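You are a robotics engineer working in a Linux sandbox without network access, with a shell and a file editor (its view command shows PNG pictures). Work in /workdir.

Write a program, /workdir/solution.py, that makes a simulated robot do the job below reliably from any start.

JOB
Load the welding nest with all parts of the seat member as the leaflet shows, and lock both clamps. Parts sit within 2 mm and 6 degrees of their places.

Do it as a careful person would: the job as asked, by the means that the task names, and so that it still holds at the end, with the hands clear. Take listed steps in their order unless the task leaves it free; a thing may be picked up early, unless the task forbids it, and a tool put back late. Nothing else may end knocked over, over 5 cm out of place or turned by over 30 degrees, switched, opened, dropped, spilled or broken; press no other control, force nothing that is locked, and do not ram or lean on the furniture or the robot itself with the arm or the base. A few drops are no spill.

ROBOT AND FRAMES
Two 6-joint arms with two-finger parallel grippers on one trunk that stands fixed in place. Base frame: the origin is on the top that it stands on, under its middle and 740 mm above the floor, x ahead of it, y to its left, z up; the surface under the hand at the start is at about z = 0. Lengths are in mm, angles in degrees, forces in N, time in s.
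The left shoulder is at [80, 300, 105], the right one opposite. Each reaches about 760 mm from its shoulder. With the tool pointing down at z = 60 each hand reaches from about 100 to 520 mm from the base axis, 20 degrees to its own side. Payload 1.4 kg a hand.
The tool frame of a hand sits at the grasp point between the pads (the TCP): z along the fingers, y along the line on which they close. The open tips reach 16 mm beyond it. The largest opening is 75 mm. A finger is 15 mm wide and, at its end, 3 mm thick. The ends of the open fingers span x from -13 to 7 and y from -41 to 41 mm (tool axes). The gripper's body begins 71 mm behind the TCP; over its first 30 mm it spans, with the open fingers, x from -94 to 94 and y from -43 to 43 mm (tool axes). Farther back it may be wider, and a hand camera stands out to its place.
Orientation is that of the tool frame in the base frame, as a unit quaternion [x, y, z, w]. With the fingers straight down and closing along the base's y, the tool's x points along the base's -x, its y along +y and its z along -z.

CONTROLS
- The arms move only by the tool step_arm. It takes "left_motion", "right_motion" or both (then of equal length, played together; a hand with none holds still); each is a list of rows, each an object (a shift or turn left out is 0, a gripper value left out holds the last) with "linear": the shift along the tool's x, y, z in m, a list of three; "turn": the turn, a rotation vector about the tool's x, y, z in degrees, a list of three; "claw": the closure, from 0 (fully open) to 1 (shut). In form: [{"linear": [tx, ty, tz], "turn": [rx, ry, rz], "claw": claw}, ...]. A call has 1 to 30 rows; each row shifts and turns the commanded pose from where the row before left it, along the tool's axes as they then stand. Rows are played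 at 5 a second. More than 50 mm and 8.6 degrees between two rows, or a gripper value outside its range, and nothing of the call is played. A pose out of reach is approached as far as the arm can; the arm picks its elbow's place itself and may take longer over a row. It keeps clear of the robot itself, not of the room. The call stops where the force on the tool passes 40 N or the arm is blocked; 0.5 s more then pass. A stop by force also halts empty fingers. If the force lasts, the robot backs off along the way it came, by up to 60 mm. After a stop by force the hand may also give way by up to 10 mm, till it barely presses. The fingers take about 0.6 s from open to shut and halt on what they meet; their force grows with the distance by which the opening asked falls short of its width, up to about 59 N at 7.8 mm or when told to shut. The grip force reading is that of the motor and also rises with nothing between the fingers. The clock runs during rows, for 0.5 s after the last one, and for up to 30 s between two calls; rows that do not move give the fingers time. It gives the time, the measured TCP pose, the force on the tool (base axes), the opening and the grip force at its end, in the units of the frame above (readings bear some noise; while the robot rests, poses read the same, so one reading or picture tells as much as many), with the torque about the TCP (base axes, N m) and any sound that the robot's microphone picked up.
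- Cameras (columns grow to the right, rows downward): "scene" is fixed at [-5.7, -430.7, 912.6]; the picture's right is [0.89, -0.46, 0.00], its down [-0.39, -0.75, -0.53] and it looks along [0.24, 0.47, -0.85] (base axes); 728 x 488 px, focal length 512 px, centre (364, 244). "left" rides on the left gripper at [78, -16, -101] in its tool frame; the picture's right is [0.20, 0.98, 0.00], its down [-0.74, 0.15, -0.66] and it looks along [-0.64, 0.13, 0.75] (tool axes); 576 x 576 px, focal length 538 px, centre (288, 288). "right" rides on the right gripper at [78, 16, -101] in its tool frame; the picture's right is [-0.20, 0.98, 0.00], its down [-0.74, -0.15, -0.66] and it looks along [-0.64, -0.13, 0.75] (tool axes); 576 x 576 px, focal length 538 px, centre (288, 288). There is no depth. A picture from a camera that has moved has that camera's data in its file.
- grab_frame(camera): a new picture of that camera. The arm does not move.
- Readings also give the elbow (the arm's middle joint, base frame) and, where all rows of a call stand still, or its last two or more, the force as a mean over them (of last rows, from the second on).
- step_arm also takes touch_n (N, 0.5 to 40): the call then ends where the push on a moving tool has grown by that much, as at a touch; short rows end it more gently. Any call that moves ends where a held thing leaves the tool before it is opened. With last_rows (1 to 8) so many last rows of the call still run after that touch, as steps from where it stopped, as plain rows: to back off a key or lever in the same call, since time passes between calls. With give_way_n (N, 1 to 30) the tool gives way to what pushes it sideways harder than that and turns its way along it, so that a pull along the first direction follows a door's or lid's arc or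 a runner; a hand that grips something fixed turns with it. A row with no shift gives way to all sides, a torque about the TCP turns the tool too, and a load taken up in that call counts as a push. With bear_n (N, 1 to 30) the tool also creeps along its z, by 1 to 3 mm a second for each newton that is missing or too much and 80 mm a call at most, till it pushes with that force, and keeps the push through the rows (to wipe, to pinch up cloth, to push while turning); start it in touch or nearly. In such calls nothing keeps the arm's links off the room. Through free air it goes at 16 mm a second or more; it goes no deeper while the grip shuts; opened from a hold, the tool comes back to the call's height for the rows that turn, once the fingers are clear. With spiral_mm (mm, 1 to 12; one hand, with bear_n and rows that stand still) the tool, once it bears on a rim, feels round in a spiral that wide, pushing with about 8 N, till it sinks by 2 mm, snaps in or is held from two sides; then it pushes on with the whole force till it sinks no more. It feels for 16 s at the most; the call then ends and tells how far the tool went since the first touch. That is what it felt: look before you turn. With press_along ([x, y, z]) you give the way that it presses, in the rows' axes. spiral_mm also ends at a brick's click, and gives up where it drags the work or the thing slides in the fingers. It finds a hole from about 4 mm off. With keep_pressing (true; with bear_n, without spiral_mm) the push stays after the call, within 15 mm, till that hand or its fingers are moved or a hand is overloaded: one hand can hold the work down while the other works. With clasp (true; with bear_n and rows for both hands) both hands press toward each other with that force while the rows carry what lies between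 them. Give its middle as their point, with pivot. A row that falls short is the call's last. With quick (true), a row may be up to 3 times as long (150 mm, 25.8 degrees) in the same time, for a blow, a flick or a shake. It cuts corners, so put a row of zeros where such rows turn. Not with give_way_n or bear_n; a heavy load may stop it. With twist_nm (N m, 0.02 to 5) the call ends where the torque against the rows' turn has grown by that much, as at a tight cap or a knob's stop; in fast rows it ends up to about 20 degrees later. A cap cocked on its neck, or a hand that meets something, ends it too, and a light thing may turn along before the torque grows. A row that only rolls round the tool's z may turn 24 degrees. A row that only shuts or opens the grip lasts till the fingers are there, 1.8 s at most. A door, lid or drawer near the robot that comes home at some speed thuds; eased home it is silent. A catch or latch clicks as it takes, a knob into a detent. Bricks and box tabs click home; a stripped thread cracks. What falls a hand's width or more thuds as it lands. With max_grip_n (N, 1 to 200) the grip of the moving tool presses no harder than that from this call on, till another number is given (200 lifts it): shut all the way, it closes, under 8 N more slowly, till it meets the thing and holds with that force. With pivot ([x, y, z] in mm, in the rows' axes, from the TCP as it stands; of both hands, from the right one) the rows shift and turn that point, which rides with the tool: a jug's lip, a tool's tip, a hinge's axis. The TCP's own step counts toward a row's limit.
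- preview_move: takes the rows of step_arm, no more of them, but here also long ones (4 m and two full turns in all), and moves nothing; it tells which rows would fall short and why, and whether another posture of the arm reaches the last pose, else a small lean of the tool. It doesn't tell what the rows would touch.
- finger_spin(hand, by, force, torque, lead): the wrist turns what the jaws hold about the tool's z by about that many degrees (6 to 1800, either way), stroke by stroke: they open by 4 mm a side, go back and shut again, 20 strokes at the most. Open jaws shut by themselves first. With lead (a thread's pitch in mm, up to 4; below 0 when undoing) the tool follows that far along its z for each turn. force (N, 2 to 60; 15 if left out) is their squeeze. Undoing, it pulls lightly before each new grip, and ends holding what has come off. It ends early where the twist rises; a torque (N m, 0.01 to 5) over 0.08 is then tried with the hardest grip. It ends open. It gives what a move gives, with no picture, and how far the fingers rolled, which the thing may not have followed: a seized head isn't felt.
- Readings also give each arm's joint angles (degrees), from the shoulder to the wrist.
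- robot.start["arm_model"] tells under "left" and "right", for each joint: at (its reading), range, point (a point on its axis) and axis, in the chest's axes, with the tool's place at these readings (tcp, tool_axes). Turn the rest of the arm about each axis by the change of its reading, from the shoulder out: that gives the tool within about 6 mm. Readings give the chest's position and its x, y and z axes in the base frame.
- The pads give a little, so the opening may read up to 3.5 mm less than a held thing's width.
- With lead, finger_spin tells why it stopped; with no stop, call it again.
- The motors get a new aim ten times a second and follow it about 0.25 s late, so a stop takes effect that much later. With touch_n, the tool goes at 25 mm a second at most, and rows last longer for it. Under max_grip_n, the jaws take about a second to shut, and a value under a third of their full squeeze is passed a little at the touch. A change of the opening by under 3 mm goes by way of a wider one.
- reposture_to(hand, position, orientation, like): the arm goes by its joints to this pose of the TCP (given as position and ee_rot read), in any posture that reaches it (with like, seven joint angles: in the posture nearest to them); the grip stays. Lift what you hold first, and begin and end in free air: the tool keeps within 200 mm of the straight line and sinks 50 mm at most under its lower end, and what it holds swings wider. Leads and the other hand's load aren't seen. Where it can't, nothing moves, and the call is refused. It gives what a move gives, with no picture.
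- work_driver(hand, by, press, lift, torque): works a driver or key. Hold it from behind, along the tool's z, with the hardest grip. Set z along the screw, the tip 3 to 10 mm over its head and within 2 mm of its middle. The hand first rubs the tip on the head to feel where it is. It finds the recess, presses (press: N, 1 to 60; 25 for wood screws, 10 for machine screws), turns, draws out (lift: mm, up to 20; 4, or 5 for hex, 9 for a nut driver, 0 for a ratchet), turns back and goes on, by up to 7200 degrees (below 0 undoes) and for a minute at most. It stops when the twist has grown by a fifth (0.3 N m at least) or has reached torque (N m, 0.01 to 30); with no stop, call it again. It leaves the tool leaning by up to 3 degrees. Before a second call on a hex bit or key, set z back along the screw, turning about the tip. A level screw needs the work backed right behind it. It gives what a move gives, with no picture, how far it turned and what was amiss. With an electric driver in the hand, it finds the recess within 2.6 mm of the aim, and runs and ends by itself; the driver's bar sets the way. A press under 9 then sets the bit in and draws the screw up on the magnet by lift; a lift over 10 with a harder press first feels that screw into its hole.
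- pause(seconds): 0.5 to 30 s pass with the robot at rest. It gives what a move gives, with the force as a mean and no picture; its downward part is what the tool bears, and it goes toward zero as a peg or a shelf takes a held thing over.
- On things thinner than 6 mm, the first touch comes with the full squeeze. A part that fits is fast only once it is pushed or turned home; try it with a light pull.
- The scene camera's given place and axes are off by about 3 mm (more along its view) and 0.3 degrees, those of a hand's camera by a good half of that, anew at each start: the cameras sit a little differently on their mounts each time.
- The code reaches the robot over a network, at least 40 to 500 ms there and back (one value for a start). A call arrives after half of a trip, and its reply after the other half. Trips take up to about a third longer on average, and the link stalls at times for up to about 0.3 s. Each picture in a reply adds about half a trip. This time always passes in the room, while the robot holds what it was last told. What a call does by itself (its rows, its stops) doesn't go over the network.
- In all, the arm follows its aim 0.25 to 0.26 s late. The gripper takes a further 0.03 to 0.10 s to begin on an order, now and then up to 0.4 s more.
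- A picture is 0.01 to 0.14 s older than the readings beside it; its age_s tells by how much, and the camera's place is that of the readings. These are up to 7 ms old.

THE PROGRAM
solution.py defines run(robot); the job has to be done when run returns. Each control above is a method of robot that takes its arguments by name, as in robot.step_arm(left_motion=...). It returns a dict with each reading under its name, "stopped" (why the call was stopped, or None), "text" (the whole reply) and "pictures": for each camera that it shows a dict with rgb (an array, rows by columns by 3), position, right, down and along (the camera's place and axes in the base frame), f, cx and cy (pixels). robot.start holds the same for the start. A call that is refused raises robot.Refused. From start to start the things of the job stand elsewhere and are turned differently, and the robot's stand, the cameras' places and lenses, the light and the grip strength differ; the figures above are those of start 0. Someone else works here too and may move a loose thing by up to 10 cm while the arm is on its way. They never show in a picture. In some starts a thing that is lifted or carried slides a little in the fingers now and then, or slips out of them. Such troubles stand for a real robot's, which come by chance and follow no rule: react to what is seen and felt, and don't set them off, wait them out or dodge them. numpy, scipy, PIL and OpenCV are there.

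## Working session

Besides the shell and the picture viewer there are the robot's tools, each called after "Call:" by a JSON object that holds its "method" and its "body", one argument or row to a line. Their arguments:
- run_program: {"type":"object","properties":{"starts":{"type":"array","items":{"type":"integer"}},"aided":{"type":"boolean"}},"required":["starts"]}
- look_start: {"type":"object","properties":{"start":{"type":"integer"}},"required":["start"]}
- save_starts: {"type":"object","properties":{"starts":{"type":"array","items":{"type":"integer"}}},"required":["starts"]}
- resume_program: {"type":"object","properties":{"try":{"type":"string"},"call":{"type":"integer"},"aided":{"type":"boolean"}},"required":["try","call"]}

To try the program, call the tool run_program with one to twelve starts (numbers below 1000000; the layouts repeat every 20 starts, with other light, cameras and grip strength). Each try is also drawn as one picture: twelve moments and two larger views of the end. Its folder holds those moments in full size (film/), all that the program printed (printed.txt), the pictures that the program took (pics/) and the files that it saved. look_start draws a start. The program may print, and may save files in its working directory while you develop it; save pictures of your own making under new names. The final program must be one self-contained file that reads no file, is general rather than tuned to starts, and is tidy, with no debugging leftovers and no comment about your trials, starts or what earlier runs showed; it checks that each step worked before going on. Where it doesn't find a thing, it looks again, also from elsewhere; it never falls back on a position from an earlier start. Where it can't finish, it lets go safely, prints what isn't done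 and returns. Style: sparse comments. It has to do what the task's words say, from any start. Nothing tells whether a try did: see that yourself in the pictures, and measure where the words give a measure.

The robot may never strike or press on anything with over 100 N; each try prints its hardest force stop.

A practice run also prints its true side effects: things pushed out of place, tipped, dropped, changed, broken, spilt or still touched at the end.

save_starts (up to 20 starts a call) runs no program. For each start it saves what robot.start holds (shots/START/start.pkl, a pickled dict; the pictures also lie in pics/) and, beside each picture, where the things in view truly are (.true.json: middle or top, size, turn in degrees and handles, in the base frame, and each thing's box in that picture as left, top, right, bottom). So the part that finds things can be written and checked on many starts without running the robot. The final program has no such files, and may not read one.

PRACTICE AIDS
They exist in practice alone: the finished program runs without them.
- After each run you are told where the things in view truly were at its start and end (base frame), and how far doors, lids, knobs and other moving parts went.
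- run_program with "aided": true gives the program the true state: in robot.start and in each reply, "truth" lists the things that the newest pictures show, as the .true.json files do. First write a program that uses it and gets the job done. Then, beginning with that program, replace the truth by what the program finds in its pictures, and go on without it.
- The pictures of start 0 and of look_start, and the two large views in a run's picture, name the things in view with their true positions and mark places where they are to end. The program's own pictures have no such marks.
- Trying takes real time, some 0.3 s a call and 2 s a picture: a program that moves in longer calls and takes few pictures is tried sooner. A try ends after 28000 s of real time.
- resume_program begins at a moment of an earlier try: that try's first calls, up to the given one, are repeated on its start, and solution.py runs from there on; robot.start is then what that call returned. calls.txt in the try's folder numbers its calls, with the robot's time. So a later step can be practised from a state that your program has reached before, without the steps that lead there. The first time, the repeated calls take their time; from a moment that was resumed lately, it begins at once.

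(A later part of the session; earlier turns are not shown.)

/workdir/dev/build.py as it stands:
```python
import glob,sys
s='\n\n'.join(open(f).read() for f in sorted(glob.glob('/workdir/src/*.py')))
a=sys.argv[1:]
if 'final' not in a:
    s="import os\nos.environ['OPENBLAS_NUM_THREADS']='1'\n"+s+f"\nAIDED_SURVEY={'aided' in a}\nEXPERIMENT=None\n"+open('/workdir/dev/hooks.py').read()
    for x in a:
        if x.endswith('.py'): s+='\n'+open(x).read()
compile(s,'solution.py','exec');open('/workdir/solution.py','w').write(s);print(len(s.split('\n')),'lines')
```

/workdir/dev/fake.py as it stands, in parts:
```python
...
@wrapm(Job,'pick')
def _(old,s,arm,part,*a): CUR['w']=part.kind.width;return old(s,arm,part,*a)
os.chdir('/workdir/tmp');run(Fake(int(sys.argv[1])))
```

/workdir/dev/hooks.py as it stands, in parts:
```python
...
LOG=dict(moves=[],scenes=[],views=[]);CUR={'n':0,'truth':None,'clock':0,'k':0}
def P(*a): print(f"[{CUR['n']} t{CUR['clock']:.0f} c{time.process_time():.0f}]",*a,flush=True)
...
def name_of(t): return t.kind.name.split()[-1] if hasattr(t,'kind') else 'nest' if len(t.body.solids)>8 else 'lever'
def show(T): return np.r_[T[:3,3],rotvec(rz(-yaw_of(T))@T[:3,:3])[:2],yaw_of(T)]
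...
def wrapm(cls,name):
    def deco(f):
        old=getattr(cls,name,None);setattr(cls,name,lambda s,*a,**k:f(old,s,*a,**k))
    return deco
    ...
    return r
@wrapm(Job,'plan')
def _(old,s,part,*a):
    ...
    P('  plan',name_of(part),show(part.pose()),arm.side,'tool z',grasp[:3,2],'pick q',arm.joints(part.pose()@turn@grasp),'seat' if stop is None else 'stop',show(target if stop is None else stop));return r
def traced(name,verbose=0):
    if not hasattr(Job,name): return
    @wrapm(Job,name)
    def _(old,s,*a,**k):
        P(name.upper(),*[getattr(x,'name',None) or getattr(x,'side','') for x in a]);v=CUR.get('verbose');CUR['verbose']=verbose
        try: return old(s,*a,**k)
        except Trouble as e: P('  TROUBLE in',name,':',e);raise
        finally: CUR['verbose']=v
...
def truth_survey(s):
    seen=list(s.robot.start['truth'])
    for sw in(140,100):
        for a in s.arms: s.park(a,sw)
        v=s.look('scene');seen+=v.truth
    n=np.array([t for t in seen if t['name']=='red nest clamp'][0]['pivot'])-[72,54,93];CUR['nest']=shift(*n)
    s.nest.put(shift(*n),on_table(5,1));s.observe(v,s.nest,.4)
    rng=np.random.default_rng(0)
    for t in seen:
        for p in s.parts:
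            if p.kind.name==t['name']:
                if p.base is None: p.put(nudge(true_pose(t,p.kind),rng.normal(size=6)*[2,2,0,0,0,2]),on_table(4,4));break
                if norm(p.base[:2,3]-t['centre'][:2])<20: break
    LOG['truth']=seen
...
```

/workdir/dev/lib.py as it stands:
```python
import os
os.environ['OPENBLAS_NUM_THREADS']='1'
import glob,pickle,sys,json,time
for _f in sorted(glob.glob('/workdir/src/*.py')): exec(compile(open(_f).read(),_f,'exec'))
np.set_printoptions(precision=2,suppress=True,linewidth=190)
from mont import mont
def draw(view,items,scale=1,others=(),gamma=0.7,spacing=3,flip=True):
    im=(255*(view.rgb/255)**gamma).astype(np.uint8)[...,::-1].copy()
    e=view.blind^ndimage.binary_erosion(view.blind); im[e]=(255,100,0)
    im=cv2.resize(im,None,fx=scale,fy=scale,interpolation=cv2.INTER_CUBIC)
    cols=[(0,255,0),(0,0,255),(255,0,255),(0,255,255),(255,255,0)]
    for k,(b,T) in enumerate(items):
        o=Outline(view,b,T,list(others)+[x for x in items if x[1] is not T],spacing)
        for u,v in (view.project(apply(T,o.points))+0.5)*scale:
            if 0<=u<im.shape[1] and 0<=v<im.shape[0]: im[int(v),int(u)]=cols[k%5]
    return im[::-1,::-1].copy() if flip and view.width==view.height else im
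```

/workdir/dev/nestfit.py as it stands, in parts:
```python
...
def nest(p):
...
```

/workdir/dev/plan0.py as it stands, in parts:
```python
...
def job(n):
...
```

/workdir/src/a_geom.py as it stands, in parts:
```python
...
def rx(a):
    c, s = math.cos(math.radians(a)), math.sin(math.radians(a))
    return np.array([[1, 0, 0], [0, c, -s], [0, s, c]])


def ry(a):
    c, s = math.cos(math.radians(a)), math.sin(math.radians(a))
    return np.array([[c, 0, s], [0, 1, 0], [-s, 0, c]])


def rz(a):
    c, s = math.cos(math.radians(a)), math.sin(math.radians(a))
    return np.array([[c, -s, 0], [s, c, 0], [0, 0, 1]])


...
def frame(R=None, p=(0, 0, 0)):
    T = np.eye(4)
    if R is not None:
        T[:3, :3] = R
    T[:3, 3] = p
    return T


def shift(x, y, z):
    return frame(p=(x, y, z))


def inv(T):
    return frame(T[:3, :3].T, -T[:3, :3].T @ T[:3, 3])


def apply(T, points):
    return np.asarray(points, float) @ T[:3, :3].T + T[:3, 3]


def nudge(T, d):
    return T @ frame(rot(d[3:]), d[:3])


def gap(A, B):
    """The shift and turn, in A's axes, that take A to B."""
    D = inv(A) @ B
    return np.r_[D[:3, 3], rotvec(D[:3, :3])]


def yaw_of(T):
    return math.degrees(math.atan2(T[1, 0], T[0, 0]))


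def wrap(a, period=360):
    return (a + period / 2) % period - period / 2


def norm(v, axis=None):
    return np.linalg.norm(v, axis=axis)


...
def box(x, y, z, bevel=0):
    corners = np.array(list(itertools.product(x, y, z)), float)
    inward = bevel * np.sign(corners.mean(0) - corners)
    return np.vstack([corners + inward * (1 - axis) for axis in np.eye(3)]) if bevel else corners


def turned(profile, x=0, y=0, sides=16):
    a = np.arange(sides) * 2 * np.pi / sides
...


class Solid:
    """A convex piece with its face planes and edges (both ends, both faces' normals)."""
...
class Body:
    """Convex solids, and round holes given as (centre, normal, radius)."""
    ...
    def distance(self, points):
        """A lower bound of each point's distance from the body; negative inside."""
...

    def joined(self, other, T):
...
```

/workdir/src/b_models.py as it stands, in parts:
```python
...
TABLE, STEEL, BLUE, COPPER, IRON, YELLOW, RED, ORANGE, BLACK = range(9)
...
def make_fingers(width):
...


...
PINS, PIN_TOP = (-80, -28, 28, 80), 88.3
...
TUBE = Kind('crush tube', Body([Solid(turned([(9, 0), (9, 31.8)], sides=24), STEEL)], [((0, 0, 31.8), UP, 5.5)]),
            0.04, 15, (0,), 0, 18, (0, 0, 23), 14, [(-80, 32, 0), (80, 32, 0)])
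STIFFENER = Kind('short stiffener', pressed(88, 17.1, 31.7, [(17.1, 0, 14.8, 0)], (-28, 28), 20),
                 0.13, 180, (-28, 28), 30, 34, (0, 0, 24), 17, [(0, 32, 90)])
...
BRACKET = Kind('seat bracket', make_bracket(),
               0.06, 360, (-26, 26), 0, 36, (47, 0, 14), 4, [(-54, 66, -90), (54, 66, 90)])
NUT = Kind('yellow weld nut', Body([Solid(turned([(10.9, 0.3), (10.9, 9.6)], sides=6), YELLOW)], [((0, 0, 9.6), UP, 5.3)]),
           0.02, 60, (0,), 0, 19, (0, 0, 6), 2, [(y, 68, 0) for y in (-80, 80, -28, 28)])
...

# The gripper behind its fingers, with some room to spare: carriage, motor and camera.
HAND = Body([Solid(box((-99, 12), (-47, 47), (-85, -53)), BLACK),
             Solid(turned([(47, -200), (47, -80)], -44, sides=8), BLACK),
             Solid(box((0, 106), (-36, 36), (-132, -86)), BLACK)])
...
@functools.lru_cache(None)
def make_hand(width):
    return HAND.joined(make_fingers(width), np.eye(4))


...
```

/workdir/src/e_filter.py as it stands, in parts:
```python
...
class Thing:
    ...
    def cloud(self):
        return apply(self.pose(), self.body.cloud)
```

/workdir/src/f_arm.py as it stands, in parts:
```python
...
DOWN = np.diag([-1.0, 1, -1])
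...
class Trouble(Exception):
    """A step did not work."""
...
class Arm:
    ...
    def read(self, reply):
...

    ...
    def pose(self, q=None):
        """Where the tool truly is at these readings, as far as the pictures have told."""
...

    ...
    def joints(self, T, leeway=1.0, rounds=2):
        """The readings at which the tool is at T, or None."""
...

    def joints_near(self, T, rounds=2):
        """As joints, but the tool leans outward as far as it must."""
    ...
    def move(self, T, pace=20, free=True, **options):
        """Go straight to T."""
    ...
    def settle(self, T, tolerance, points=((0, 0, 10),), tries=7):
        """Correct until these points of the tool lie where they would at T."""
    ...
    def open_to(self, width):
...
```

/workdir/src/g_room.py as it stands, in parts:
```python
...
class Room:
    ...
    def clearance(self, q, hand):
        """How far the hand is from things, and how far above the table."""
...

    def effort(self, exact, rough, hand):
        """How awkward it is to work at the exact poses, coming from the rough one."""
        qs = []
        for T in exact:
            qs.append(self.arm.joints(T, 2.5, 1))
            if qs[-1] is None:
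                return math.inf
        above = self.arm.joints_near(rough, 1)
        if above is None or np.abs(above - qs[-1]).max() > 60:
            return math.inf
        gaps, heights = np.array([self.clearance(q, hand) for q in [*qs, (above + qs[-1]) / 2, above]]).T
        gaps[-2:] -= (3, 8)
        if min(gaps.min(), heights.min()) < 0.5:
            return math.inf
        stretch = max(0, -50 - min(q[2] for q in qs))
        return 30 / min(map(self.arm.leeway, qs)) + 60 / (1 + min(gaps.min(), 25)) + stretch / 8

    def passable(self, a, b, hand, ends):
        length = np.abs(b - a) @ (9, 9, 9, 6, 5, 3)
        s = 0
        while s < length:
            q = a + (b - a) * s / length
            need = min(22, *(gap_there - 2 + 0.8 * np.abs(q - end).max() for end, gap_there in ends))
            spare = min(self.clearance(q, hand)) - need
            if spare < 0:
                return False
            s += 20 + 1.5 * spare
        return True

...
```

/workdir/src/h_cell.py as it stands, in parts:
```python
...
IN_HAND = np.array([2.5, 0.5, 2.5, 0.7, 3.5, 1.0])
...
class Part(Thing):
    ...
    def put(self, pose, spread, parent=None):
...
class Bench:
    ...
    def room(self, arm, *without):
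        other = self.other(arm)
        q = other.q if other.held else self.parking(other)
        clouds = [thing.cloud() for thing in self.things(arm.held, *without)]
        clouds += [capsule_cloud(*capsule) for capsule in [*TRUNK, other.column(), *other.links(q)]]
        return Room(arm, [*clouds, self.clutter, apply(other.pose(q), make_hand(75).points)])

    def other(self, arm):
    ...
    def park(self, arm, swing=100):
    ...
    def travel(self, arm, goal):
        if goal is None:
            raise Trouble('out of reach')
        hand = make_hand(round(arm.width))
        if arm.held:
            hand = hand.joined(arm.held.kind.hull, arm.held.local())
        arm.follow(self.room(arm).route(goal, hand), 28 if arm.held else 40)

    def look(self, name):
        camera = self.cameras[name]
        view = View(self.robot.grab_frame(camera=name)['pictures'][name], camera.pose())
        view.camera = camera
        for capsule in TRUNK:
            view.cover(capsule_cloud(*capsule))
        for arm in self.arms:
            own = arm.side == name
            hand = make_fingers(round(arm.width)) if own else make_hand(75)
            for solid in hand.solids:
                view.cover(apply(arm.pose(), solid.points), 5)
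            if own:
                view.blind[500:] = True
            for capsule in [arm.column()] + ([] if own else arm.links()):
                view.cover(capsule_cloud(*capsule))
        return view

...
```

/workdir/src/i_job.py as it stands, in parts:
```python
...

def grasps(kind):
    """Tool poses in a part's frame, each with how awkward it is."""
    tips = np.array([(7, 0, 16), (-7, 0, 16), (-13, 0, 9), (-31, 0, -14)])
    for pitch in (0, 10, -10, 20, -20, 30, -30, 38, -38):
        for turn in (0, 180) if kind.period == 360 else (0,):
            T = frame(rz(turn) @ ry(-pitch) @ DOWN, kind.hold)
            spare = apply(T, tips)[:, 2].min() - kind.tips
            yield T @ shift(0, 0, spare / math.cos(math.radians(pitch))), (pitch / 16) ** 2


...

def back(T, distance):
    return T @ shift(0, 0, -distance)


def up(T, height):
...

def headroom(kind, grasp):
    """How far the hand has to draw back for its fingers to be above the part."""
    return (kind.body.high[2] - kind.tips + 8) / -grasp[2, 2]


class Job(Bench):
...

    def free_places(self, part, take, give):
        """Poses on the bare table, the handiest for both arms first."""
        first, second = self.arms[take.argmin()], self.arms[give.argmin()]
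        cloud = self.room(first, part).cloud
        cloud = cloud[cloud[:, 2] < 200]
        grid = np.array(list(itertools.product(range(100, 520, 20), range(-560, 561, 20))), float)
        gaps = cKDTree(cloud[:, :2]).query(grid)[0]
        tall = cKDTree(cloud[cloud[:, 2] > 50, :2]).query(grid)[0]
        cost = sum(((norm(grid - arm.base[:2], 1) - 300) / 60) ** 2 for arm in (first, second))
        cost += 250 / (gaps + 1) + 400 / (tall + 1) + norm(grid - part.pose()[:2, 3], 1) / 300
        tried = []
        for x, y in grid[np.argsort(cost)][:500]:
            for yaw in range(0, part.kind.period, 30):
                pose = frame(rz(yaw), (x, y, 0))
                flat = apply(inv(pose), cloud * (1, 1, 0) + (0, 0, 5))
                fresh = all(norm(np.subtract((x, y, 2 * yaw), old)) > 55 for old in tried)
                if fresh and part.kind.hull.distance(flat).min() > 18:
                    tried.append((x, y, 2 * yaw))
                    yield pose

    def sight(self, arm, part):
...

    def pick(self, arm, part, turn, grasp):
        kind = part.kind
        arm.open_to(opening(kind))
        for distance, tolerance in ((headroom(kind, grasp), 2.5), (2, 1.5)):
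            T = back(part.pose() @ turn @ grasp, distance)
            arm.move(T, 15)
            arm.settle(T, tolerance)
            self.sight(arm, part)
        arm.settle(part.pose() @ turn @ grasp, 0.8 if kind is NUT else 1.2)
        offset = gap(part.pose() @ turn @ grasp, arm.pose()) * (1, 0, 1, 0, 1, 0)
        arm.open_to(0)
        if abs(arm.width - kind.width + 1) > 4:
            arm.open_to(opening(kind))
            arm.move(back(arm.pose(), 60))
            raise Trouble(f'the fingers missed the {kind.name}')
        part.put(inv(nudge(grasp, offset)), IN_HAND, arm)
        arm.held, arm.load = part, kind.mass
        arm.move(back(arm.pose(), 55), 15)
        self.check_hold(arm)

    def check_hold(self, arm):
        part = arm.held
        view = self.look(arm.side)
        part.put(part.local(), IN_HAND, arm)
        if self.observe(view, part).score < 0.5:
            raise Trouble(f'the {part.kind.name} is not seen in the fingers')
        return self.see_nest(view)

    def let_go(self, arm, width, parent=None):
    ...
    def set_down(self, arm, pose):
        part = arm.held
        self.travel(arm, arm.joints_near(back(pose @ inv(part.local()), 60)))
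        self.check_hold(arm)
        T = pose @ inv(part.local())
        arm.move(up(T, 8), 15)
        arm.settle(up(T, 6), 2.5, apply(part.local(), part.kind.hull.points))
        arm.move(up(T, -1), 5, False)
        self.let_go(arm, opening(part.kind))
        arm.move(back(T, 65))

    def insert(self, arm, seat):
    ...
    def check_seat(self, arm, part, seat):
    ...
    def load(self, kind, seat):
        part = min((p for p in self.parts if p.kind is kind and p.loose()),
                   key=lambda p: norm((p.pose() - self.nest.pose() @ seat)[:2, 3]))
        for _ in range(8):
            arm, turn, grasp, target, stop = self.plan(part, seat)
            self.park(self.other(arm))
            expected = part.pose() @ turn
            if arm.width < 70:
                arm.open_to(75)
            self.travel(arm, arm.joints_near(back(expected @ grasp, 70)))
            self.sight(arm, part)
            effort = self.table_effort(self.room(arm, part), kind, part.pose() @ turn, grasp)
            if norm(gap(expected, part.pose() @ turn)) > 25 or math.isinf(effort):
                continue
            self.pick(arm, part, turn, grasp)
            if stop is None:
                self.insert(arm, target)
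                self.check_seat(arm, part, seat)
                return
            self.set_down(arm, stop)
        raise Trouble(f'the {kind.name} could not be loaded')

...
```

```bash
cd /workdir; cat > dev/plan1.py <<'E'
from plan0 import *
def hand(w,sign,visual=True):
    S=[Solid(box((-92,2),(-45,45),(-82,-69)),BLACK),Solid(turned([(42,-200),(42,-80)],-46,sides=8),BLACK),
       Solid(np.vstack([box((70,98),(-31*sign,-3*sign),(-123,-95)),box((-10,0),(-12,12),(-135,-112))]),BLACK)]
    if visual: S+=[Solid(box((-92,14),(s*(w/2+3),s*(w/2+30)),(-71,-58)),BLACK) for s in(-1,1)]
    return Body(S+make_fingers(w).solids)
tips=np.array([(7,0,16),(-7,0,16),(-13,0,9),(-31,0,-14)])
cases=[(0,BRACKET,499),(0,NUT,506),(3,TUBE,449),(4,STIFFENER,502),(4,NUT,463),(5,NUT,499),(6,STIFFENER,539),(7,TUBE,455),(8,TUBE,457),(8,BRACKET,512),(14,STIFFENER,519),(15,STIFFENER,571),(17,TUBE,446),(18,TUBE,452),(19,STIFFENER,535)]
for n,kind,x in cases:
    s=job(n);p=[p for p in s.parts if p.kind is kind and p.base is not None and abs(p.pose()[0,3]-x)<1][0];res=[]
    for a in s.arms:
        room=s.room(a,p);room.cloud=room.cloud[room.cloud[:,2]>-1]
        for turn in (range(0,360,15) if kind in(TUBE,NUT) else (0,180) if kind is STIFFENER else (0,90,180,270)):
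            w=2 if kind is BRACKET and turn%180 else kind.width;H=hand(w+14,a.sign)
            for pitch in range(-48,49,8):
                for roll in ((0,8,-8) if kind is NUT else (0,8,-8,16,-16,24,-24)):
                    T=frame(rz(turn)@rx(roll)@ry(-pitch)@DOWN,kind.hold)
                    sp=min(apply(T,tips+(0,k*w/2,0))[:,2].min() for k in(-1,1))-kind.tips*(1 if kind is NUT or not roll else .6);G=T@shift(0,0,sp/-T[2,2])
                    X=p.pose()@G;qs=[a.joints(back(X,d),2.5,0) for d in(0,20)]
                    if any(q is None for q in qs): continue
                    c=np.array([(H.distance(apply(inv(back(X,d)),room.cloud)).min(),apply(back(X,d),H.points[H.points[:,2]<-20])[:,2].min()) for d in(0,20,40,60)])
                    res.append((round(c.min(),1),a.side[0],round(wrap(turn+yaw_of(p.pose()))),turn%kind.period if kind is NUT else turn%180 if kind is BRACKET else 0,pitch,roll,round(qs[0][2])))
    res.sort(reverse=True);print(n,kind.name,(p.pose()-s.nest.pose())[:2,3].round())
    for r in(0,8,16,24): print('    roll',r,[(float(x[0]),)+x[1:] for x in res if abs(x[5])==r][:3])
E
time python3 dev/plan1.py
```

```text
0 seat bracket [184. 106.]
    roll 0 [(44.1, 'l', 106, 90, -16, 0, -20), (42.5, 'l', 106, 90, -8, 0, -26), (39.9, 'l', -74, 90, 32, 0, -23)]
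    roll 8 [(48.4, 'l', -74, 90, 32, -8, -40), (44.5, 'l', 106, 90, -16, 8, -35), (40.3, 'l', 106, 90, -16, -8, -7)]
    roll 16 [(36.8, 'l', 106, 90, -16, -16, 4), (27.5, 'l', 106, 90, -8, -16, 1), (24.0, 'l', 106, 90, -24, -16, 7)]
    roll 24 [(42.4, 'l', 16, 0, 0, -24, -47), (30.9, 'l', 106, 90, -16, -24, 14), (26.9, 'l', 16, 0, 8, -24, -25)]
0 yellow weld nut [191. -48.]
    roll 0 [(19.7, 'r', -76, 0, -32, 0, -58), (11.0, 'l', 74, 30, -16, 0, -44), (11.0, 'l', 74, 30, -24, 0, -41)]
    roll 8 [(19.8, 'l', 59, 15, -16, -8, -42), (19.8, 'l', 59, 15, -24, -8, -48), (14.4, 'r', -76, 0, -32, 8, -34)]
    roll 16 []
    roll 24 []
3 crush tube [134.   5.]
    roll 0 [(2.3, 'l', -76, 0, 16, 0, 2), (1.5, 'l', 74, 0, 16, 0, 2), (0.4, 'l', -91, 0, 16, 0, -1)]
    roll 8 [(3.8, 'l', 89, 0, 24, 8, -12), (3.8, 'l', -91, 0, 16, -8, -12), (2.9, 'l', 89, 0, 16, 8, -11)]
    roll 16 [(2.0, 'l', -61, 0, 8, -16, -24), (1.1, 'l', 59, 0, 8, 16, -23), (0.0, 'l', 74, 0, 24, 16, -18)]
    roll 24 [(-5.9, 'l', 59, 0, 24, 24, -22), (-6.2, 'l', 119, 0, -24, 24, -8), (-6.4, 'l', 59, 0, 40, 24, -9)]
4 short stiffener [187. 130.]
    roll 0 [(-1.4, 'l', 37, 0, 8, 0, -34), (-8.2, 'l', 37, 0, 24, 0, -4), (-8.6, 'l', 37, 0, 16, 0, -18)]
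    roll 8 [(18.4, 'l', 37, 0, 0, -8, -47), (12.3, 'l', 37, 0, 8, 8, -41), (0.4, 'l', 37, 0, 16, 8, -23)]
    roll 16 [(18.4, 'l', 37, 0, 0, -16, -40), (4.8, 'l', 37, 0, 8, -16, -22), (3.8, 'l', 37, 0, 16, 16, -30)]
    roll 24 [(24.8, 'l', 37, 0, 0, -24, -35), (11.7, 'l', 37, 0, 8, -24, -17), (7.5, 'l', 37, 0, 16, 24, -38)]
4 yellow weld nut [148. -39.]
    roll 0 [(3.6, 'l', -94, 30, -32, 0, -12), (3.3, 'l', -94, 30, -40, 0, -16), (-0.7, 'l', -79, 45, -24, 0, -24)]
    roll 8 [(0.5, 'l', 41, 45, -16, -8, -28), (0.1, 'l', -79, 45, -24, 8, -13), (-0.3, 'l', 56, 0, 0, 8, -24)]
    roll 16 []
    roll 24 []
5 yellow weld nut [184.  50.]
    roll 0 [(10.5, 'l', 6, 30, 0, 0, -40), (9.8, 'l', -54, 30, -8, 0, -38), (7.7, 'l', -69, 15, -16, 0, -34)]
    roll 8 [(11.6, 'l', -54, 30, -16, 8, -34), (10.4, 'l', 81, 45, -24, -8, -28), (10.4, 'l', 21, 45, 0, -8, -35)]
    roll 16 []
    roll 24 []
6 short stiffener [224. 210.]
    roll 0 []
    roll 8 [(59.7, 'l', 106, 0, 16, -8, -27), (53.0, 'l', 106, 0, 8, -8, -26), (48.6, 'l', 106, 0, 24, -8, -29)]
    roll 16 [(51.3, 'l', 106, 0, 16, -16, -11), (42.8, 'l', 106, 0, 8, -16, -10), (41.9, 'l', 106, 0, 24, -16, -13)]
    roll 24 [(44.4, 'l', 106, 0, 16, -24, 2), (38.8, 'l', -74, 0, 8, 24, 3), (35.6, 'l', -74, 0, 16, 24, 3)]
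7 crush tube [140.  51.]
    roll 0 [(13.1, 'l', 73, 0, -40, 0, -54), (1.0, 'r', -17, 0, 0, 0, -27), (0.3, 'l', 73, 0, -48, 0, -43)]
    roll 8 [(5.5, 'l', 73, 0, -32, -8, -42), (5.3, 'l', 73, 0, -40, -8, -35), (1.5, 'r', -2, 0, 0, -8, -35)]
    roll 16 [(2.9, 'l', 73, 0, -32, -16, -26), (0.2, 'l', 73, 0, -40, -16, -23), (0.2, 'l', 58, 0, -40, -16, -58)]
    roll 24 [(-0.9, 'l', -77, 0, 48, -24, -48), (-1.8, 'l', -47, 0, 48, -24, -12), (-1.8, 'l', -122, 0, 48, 24, -29)]
8 crush tube [142. -42.]
    roll 0 [(4.4, 'l', -98, 0, -40, 0, -9), (0.3, 'l', -98, 0, -48, 0, -12), (-0.0, 'l', -98, 0, -32, 0, -7)]
    roll 8 [(3.7, 'l', -98, 0, -40, -8, -17), (1.3, 'l', 22, 0, 0, 8, -23), (1.1, 'l', 7, 0, 0, 8, -22)]
    roll 16 [(1.8, 'l', 7, 0, 0, 16, -26), (0.5, 'l', 7, 0, 8, 16, -12), (0.5, 'l', -8, 0, 0, 16, -19)]
    roll 24 [(-2.8, 'l', 52, 0, 48, 24, -6), (-3.1, 'l', 22, 0, -16, -24, -28), (-3.6, 'l', -8, 0, 16, -24, 3)]
8 seat bracket [197.  72.]
    roll 0 [(13.0, 'l', 0, 90, 8, 0, -27), (6.4, 'l', 90, 0, 32, 0, -24), (5.4, 'l', 90, 0, 24, 0, -23)]
    roll 8 [(20.5, 'l', 0, 90, 0, 8, -47), (13.7, 'l', 0, 90, 8, 8, -26), (3.8, 'l', 0, 90, 16, 8, -11)]
    roll 16 [(2.8, 'l', 0, 90, 0, 16, -47), (1.3, 'l', 0, 90, 24, 16, 2), (-0.5, 'l', 0, 90, 32, 16, 14)]
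    roll 24 [(1.0, 'l', 90, 0, -32, -24, -1), (-5.6, 'l', 0, 90, 8, -24, -32), (-6.1, 'l', 90, 0, 32, -24, 14)]
14 short stiffener [204. 129.]
    roll 0 [(10.7, 'l', 30, 0, 8, 0, -33), (-8.7, 'l', 30, 0, 16, 0, -18), (-14.0, 'l', 30, 0, 32, 0, 6)]
    roll 8 [(30.0, 'l', 30, 0, 0, -8, -42), (11.1, 'l', 30, 0, 8, -8, -25), (10.6, 'l', 30, 0, 8, 8, -42)]
    roll 16 [(31.4, 'l', 30, 0, 0, -16, -34), (14.7, 'l', 30, 0, 8, -16, -18), (3.6, 'l', 30, 0, 16, -16, -5)]
    roll 24 [(32.2, 'l', 30, 0, 0, -24, -28), (22.7, 'l', 30, 0, 8, -24, -13), (10.4, 'l', 30, 0, 16, -24, 0)]
15 short stiffener [256. 249.]
    roll 0 []
    roll 8 [(73.7, 'l', 88, 0, 0, -8, -45), (72.8, 'l', 88, 0, 8, -8, -52), (72.8, 'l', -92, 0, 8, 8, -58)]
    roll 16 [(67.9, 'l', 88, 0, 0, -16, -24), (67.9, 'l', -92, 0, 0, 16, -38), (67.0, 'l', 88, 0, 8, -16, -28)]
    roll 24 [(61.0, 'l', 88, 0, 0, -24, -9), (61.0, 'l', -92, 0, 0, 24, -20), (60.2, 'l', 88, 0, 8, -24, -12)]
17 crush tube [181. -26.]
    roll 0 [(6.9, 'l', -85, 0, 32, 0, 5), (6.2, 'l', -100, 0, 32, 0, -4), (5.8, 'l', 65, 0, 8, 0, -2)]
    roll 8 [(5.6, 'l', 5, 0, -8, -8, -26), (5.1, 'l', -85, 0, 32, -8, -5), (4.8, 'l', -85, 0, 24, -8, -8)]
    roll 16 [(7.5, 'l', 5, 0, 0, -16, -10), (7.0, 'l', 5, 0, 0, 16, -24), (6.5, 'l', 20, 0, 16, 16, -7)]
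    roll 24 [(7.7, 'l', 5, 0, 8, 24, -16), (5.3, 'l', 5, 0, -8, -24, -21), (5.0, 'l', 20, 0, 8, 24, -25)]
18 crush tube [137.  49.]
    roll 0 [(-1.5, 'r', 108, 0, -40, 0, -24), (-1.6, 'l', -102, 0, 48, 0, -53), (-2.0, 'r', -27, 0, 0, 0, -23)]
    roll 8 [(1.9, 'r', -12, 0, 0, -8, -34), (0.4, 'r', -12, 0, 8, -8, -21), (0.2, 'r', -27, 0, 0, -8, -34)]
    roll 16 [(0.2, 'l', 63, 0, -40, -16, -40), (-1.0, 'l', 63, 0, -32, -16, -42), (-2.5, 'l', -57, 0, 48, -16, -17)]
    roll 24 [(-2.3, 'l', -117, 0, 48, 24, -22), (-2.7, 'l', -57, 0, 48, -24, -19), (-2.8, 'l', -132, 0, 48, 24, -49)]
19 short stiffener [220. 329.]
    roll 0 [(-1.3, 'r', 61, 0, 48, 0, -37)]
    roll 8 [(50.8, 'l', -119, 0, 24, 8, -42), (47.7, 'l', -119, 0, 16, 8, -36), (43.9, 'l', -119, 0, 8, 8, -32)]
    roll 16 [(46.1, 'l', -119, 0, 32, 16, -28), (43.1, 'l', -119, 0, 24, 16, -23), (39.6, 'l', 61, 0, -16, -16, -31)]
    roll 24 [(38.4, 'l', -119, 0, 32, 24, -13), (35.3, 'l', -119, 0, 24, 24, -8), (34.1, 'l', 61, 0, -16, -24, -16)]
real	2m20.564s
user	2m20.252s
sys	0m0.252s
```

```bash
cd /workdir; python3 - <<'E'
s=open('src/b_models.py').read()
a=s.index('# The gripper behind');b=s.index('TRUNK =')
s=s[:a]+s[b:]
s=s.replace('''def make_hand(width):
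    return HAND.joined(make_fingers(width), np.eye(4))
''','''def make_hand(width, sign):
    """Fingers, their carriages, rail, motor, and the camera on its boom."""
    pieces = [box((-92, 14), (s * (width / 2 + 3), s * (width / 2 + 26)), (-71, -60)) for s in (-1, 1)]
    pieces += [box((-94, 2), (-44, 44), (-82, -70)), turned([(43, -200), (43, -80)], -47, sides=8),
               np.vstack([box((68, 100), (-33 * sign, 0), (-125, -93)), box((-10, 0), (-14, 14), (-137, -110))])]
    return Body(make_fingers(width).solids + [Solid(piece, BLACK) for piece in pieces])
''')
open('src/b_models.py','w').write(s)
s=open('src/h_cell.py').read()
s=s.replace("make_hand(75).points","make_hand(75, other.sign).cloud[::5]").replace("make_hand(round(arm.width))","make_hand(round(arm.width), arm.sign)").replace("else make_hand(75)","else make_hand(75, arm.sign)")
open('src/h_cell.py','w').write(s)
s=open('src/g_room.py').read()
a=s.index('    def effort');b=s.index('    def passable')
s=s[:a]+'''    def effort(self, exact, rough, hand):
        """How awkward it is to work at the exact poses, coming from the rough one."""
        if any(self.arm.joints(T, -4, 0) is None for T in exact):
            return math.inf
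        qs, gaps = [], []
        for T in [*exact, nudge(exact[-1], gap(exact[-1], rough) / 2), rough]:
            qs.append(self.arm.joints(T, 2.5, 1) if len(qs) < len(exact) else self.arm.joints_near(T, 1))
            if qs[-1] is None or np.abs(qs[-1] - qs[0]).max() > 70:
                return math.inf
            room, height = self.clearance(qs[-1], hand)
            if room < -3 or height < 0.5:
                return math.inf
            gaps.append(room)
        stretch = max(0, -50 - min(q[2] for q in qs))
        tightness = np.interp(min(gaps), (-3, 0, 3, 8, 15, 30), (150, 70, 25, 9, 3, 0))
        return 30 / min(map(self.arm.leeway, qs[:len(exact)])) + tightness + stretch / 8

'''+s[b:]
open('src/g_room.py','w').write(s)
s=open('src/i_job.py').read()
a=s.index('def grasps');b=s.index('def back(')
s=s[:a]+'''class Grasp:
    """A tool pose in a part's frame. Only a square grasp will do for loading the nest."""

    def __init__(self, kind, turn, roll, pitch, along):
        skew = turn % kind.period % 180
        self.width = kind.width if not skew else 2 if kind is BRACKET else 22
        self.opening = min(75, self.width + 22)
        self.square = not (skew or roll or along)
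        self.cost = (pitch / 13) ** 2 + abs(roll) * (1 if kind is NUT else 0.5) + 6 * bool(skew) + abs(along) / 5
        T = shift(along, 0, 0) @ frame(rz(turn) @ rx(roll) @ ry(-pitch) @ DOWN, kind.hold)
        tips = [(x, s * self.width / 2, z) for x, z in ((7, 16), (-7, 16), (-13, 9), (-31, -14)) for s in (-1, 1)]
        floor = max(2, kind.tips - self.width * math.sin(math.radians(abs(roll))))
        self.pose = T @ shift(0, 0, (floor - apply(T, tips)[:, 2].min()) / T[2, 2])
        self.headroom = (floor - kind.body.high[2] - 8) / T[2, 2]


@functools.lru_cache(None)
def grasps(kind):
    turns = {BRACKET: (0, 90, 180, 270), NUT: (0, 15, 30, 45)}.get(kind, (0,))
    rolls = (0, 7, -7) if kind in (NUT, TUBE) else (0, 7, -7, 14, -14, 22, -22)
    pitches = (0, 8, -8, 16, -16, 24, -24, 32, -32, 38, -38, 44, -44)
    places = (0, 25, -25) if kind is STIFFENER else (0,)
    return sorted((Grasp(kind, *way) for way in itertools.product(turns, rolls, pitches, places)), key=lambda g: g.cost)


'''+s[b:]
a=s.index('def headroom');b=s.index('    def free_places')
s=s[:a]+'''def least(options):
    return min(options, key=lambda option: option[0])


class Job(Bench):
    def table_effort(self, room, T, grasp):
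        """The effort of working on the table with the tool at T, and how far to open the fingers for it."""
        options = []
        for opening in (grasp.opening, grasp.width + 12):
            effort = room.effort([T, back(T, grasp.headroom)], back(T, 65), make_hand(opening, room.arm.sign))
            options.append((effort + 3 * len(options), opening))
            if effort < 8:
                break
        return least(options)

    def take(self, room, kind, pose, grasp):
        """The least effort of a grasp over the turns that leave the part looking the same, and that turn."""
        return least((self.table_effort(room, pose @ turn @ grasp.pose, grasp)[0], turn) for turn in kind.turns)

    def give(self, room, kind, seat, tool):
        def effort(T):
            hand = make_hand(kind.width + 6, room.arm.sign)
            return room.effort([T, up(T, kind.rise + 5)], up(T, PIN_TOP + 22 - seat[2, 3]), hand)

        return least((effort(self.nest.pose() @ seat @ turn @ tool), seat @ turn) for turn in kind.turns)

    def gives(self, part, seat):
        """For each arm, the effort of loading with each square grasp, over the least of them."""
        efforts = {}
        for room in (self.room(arm, part) for arm in self.arms):
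            for grasp in grasps(part.kind):
                if grasp.square:
                    efforts[room.arm, grasp] = self.give(room, part.kind, seat, grasp.pose)[0] / 2 + grasp.cost
        easiest = min(efforts.values())
        if math.isinf(easiest):
            raise Trouble(f'the place of the {part.kind.name} is out of reach')
        return {way: effort - easiest for way, effort in efforts.items()}

    def plan(self, part, pose, gives, detour=30):
        """The effort, arm, grasp and turn with which to pick up a part, for the nest or else for a stop."""
        best, rooms = (math.inf, None, None, None), {arm: self.room(arm, part) for arm in self.arms}
        ways = [(min(gives.get((arm, grasp), math.inf), detour + grasp.cost), arm, grasp)
                for arm in self.arms for grasp in grasps(part.kind)]
        for cost, arm, grasp in sorted(ways, key=lambda way: way[0]):
            if cost + 1 >= best[0]:
                break
            effort, turn = self.take(rooms[arm], part.kind, pose, grasp)
            best = least([best, (cost + effort, arm, grasp, turn)])
        return best

    def choose_stop(self, arm, grasp, gives):
        """Where to put the held part down so that it can be loaded from there."""
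        part, room, best = arm.held, self.room(arm), (math.inf, None)
        grasp = copy.copy(grasp)
        grasp.pose = inv(part.local())
        for count, pose in enumerate(self.free_places(part, arm, min(gives, key=gives.get)[0])):
            effort, turn = self.take(room, part.kind, pose, grasp)
            if effort < best[0]:
                best = least([best, (effort + min(self.plan(part, pose, gives, math.inf)[0], 200), pose @ turn)])
            if best[0] < 8 + count or count > 80:
                break
        return best[1]

'''+s[b:]
s=s.replace('''    def free_places(self, part, take, give):
        """Poses on the bare table, the handiest for both arms first."""
        first, second = self.arms[take.argmin()], self.arms[give.argmin()]
''','''    def free_places(self, part, first, second):
        """Poses on the bare table, the handiest for both arms first."""
''')
a=s.index('    def pick');b=s.index('    def check_hold')
s=s[:a]+'''    def pick(self, arm, part, turn, grasp, opening):
        kind = part.kind
        arm.open_to(opening)
        for distance, tolerance in ((grasp.headroom, 2.5), (3, 1.5)):
            T = back(part.pose() @ turn @ grasp.pose, distance)
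            arm.move(T, 15)
            arm.settle(T, tolerance)
            self.sight(arm, part)
        arm.settle(part.pose() @ turn @ grasp.pose, 0.8 if kind is NUT else 1.2)
        local = inv(arm.pose()) @ part.pose() @ turn
        arm.open_to(0)
        if not max(0.3, grasp.width - 6) < arm.width < grasp.width + (3 if grasp.square else 12):
            arm.open_to(opening)
            arm.move(back(arm.pose(), 60))
            raise Trouble(f'the fingers missed the {kind.name}')
        part.put(local, IN_HAND, arm)
        arm.held, arm.load = part, kind.mass
        arm.move(back(arm.pose(), 60), 15)
        self.check_hold(arm, IN_HAND if grasp.square else np.array([3, 3, 3, 6, 6, 6]))

'''+s[b:]
s=s.replace('''    def check_hold(self, arm):''','''    def check_hold(self, arm, spread=IN_HAND):''').replace("part.put(part.local(), IN_HAND, arm)","part.put(part.local(), spread, arm)")
s=s.replace("self.let_go(arm, opening(part.kind))","self.let_go(arm, arm.width + 22)")
a=s.index("        for _ in range(8):\n            arm, turn");b=s.index("        raise Trouble(f'the {kind.name} could not be loaded')")
s=s[:a]+'''        gives = self.gives(part, seat)
        for _ in range(8):
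            effort, arm, grasp, turn = self.plan(part, part.pose(), gives)
            if arm is None:
                raise Trouble(f'the {kind.name} cannot be grasped')
            self.park(self.other(arm))
            expected = part.pose()
            opening = self.table_effort(self.room(arm, part), expected @ turn @ grasp.pose, grasp)[1]
            arm.open_to(opening)
            self.travel(arm, arm.joints_near(back(expected @ turn @ grasp.pose, 65)))
            self.sight(arm, part)
            now, opening = self.table_effort(self.room(arm, part), part.pose() @ turn @ grasp.pose, grasp)
            if norm(gap(expected, part.pose())) > 25 or now > effort + 15:
                continue
            self.pick(arm, part, turn, grasp, opening)
            if gives.get((arm, grasp), math.inf) < 30 + grasp.cost:
                effort, target = self.give(self.room(arm), kind, seat, inv(part.local()))
                if effort < math.inf:
                    self.insert(arm, target)
                    self.check_seat(arm, part, seat)
                    return
            self.set_down(arm, self.choose_stop(arm, grasp, gives))
'''+s[b:]
open('src/i_job.py','w').write(s)
s=open('dev/hooks.py').read()
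a=s.index("@wrapm(Job,'plan')");b=s.index('def traced')
s=s[:a]+'''@wrapm(Grasp,'__init__')
def _(old,s,kind,*a): old(s,kind,*a);s.desc=a
@wrapm(Job,'plan')
def _(old,s,part,pose,gives,*a):
    r=old(s,part,pose,gives,*a);e,arm,grasp,turn=r[:4]
    if not a: P('  plan',name_of(part),show(pose),f'{e:.0f}',*([arm.side,grasp.desc,'q',arm.joints(pose@turn@grasp.pose),f'give {gives.get((arm,grasp),99):.0f}'] if arm else []))
    return r
@wrapm(Job,'choose_stop')
def _(old,s,*a):
    r=old(s,*a);P('  stop',None if r is None else show(r));return r
'''+s[b:]
s=s.replace("s.robot.start['truth'])\n","s.robot.start['truth']);LOG['truth']=seen\n")
open('dev/hooks.py','w').write(s)
s=open('dev/fake.py').read()
s=s.replace("CUR['w']=part.kind.width","CUR['w']=a[1].width")
open('dev/fake.py','w').write(s)
E
python3 dev/build.py aided; time python3 dev/fake.py 0 2>&1 | grep -v "  at \|settle\|width\|PICK\|INSERT\|LOAD\|offsets" | cut -c1-220
```

```text
1327 lines
[10 t0 c1]   plan channel [131.8  74.7   0.    0.    0.  -67.3] 1 left (0, 0, 16, 0) q [-72.1  -8.8  46.5  36.4   0.7  -4.5] give 0
[43 t0 c5]   plan tube [ 464.9 -150.     0.     0.     0.   172.7] 1 right (0, 0, -8, 0) q [11.5 35.  -8.7 61.9  7.9 93.7] give 0
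[81 t0 c7]   plan tube [ 312.  -232.6    0.     0.     0.   -22.3] 6 left (0, 0, 32, 0) q [-67.1  61.4 -56.   54.4  14.8 -26. ] give 5
[114 t0 c8]   plan stiffener [ 438.5  420.     0.     0.     0.  -176.9] 1 left (0, 0, 16, 0) q [18.3 24.   4.8 45.3 -4.8 14.5] give 0
[140 t0 c8]   plan pressing [258.  393.2   0.    0.    0.  -70.6] 1 left (0, 0, 0, 0) q [ 36.3  -5.8  42.9  52.5  -0.3 -72.9] give 0
[178 t0 c10]   plan bracket [ 229.4 -150.4    0.     0.     0.    84. ] 31 right (0, 0, 8, 0) q [ 50.2   4.6  33.2  45.7   5.1 -33.4] give inf
[192 t0 c11]   stop [ 360. -260.    0.    0.    0.   90.]
[192 t0 c11] SET_DOWN right 
[198 t0 c11]   plan bracket [ 360.3 -260.4    0.     0.     0.    90. ] 3 right (180, 0, 8, 0) q [ 12.5  11.8  24.6  54.6  -7.8 102.7] give 0
[225 t0 c12]   plan bracket [500.7 206.5   0.    0.    0.   16.4] 40 left (90, 0, -8, 0) q [  -1.8   45.8  -24.9   65.1   -7.5 -108.7] give 99
[241 t0 c12]   stop [300. 500.   0.   0.   0.   0.]
[241 t0 c12] SET_DOWN left 
[247 t0 c12]   plan bracket [299.9 499.7   0.    0.    0.    0. ] 2 left (0, 0, 0, 0) q [31.5 28.6  2.4 59.2 -0.5 31.4] give 1
[273 t0 c13]   plan nut [ 309.  -102.7    0.     0.     0.    13.3] 1 left (0, 0, 32, 0) q [-65.4  41.8 -18.8  58.5  31.3 -76.2] give 0
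[299 t0 c14]   plan nut [506.1  54.7   0.    0.    0.  -77.3] 23 right (0, 0, -38, 0) q [ 23.7  63.6 -45.2  61.3  37.  104.6] give 19
[328 t0 c16]   plan nut [  61.2 -110.8    0.     0.     0.   171.5] 1 right (0, 0, 16, 0) q [ 90.7 -19.6  54.4  42.4  -9.4  37.9] give 0
[354 t0 c17]   plan nut [ 200.7 -316.4    0.     0.     0.    29.9] 5 right (0, 0, -16, 0) q [-38.2 -11.   54.7  56.5  13.1  51. ] give 3
real	0m17.751s
user	0m17.512s
sys	0m0.190s
```

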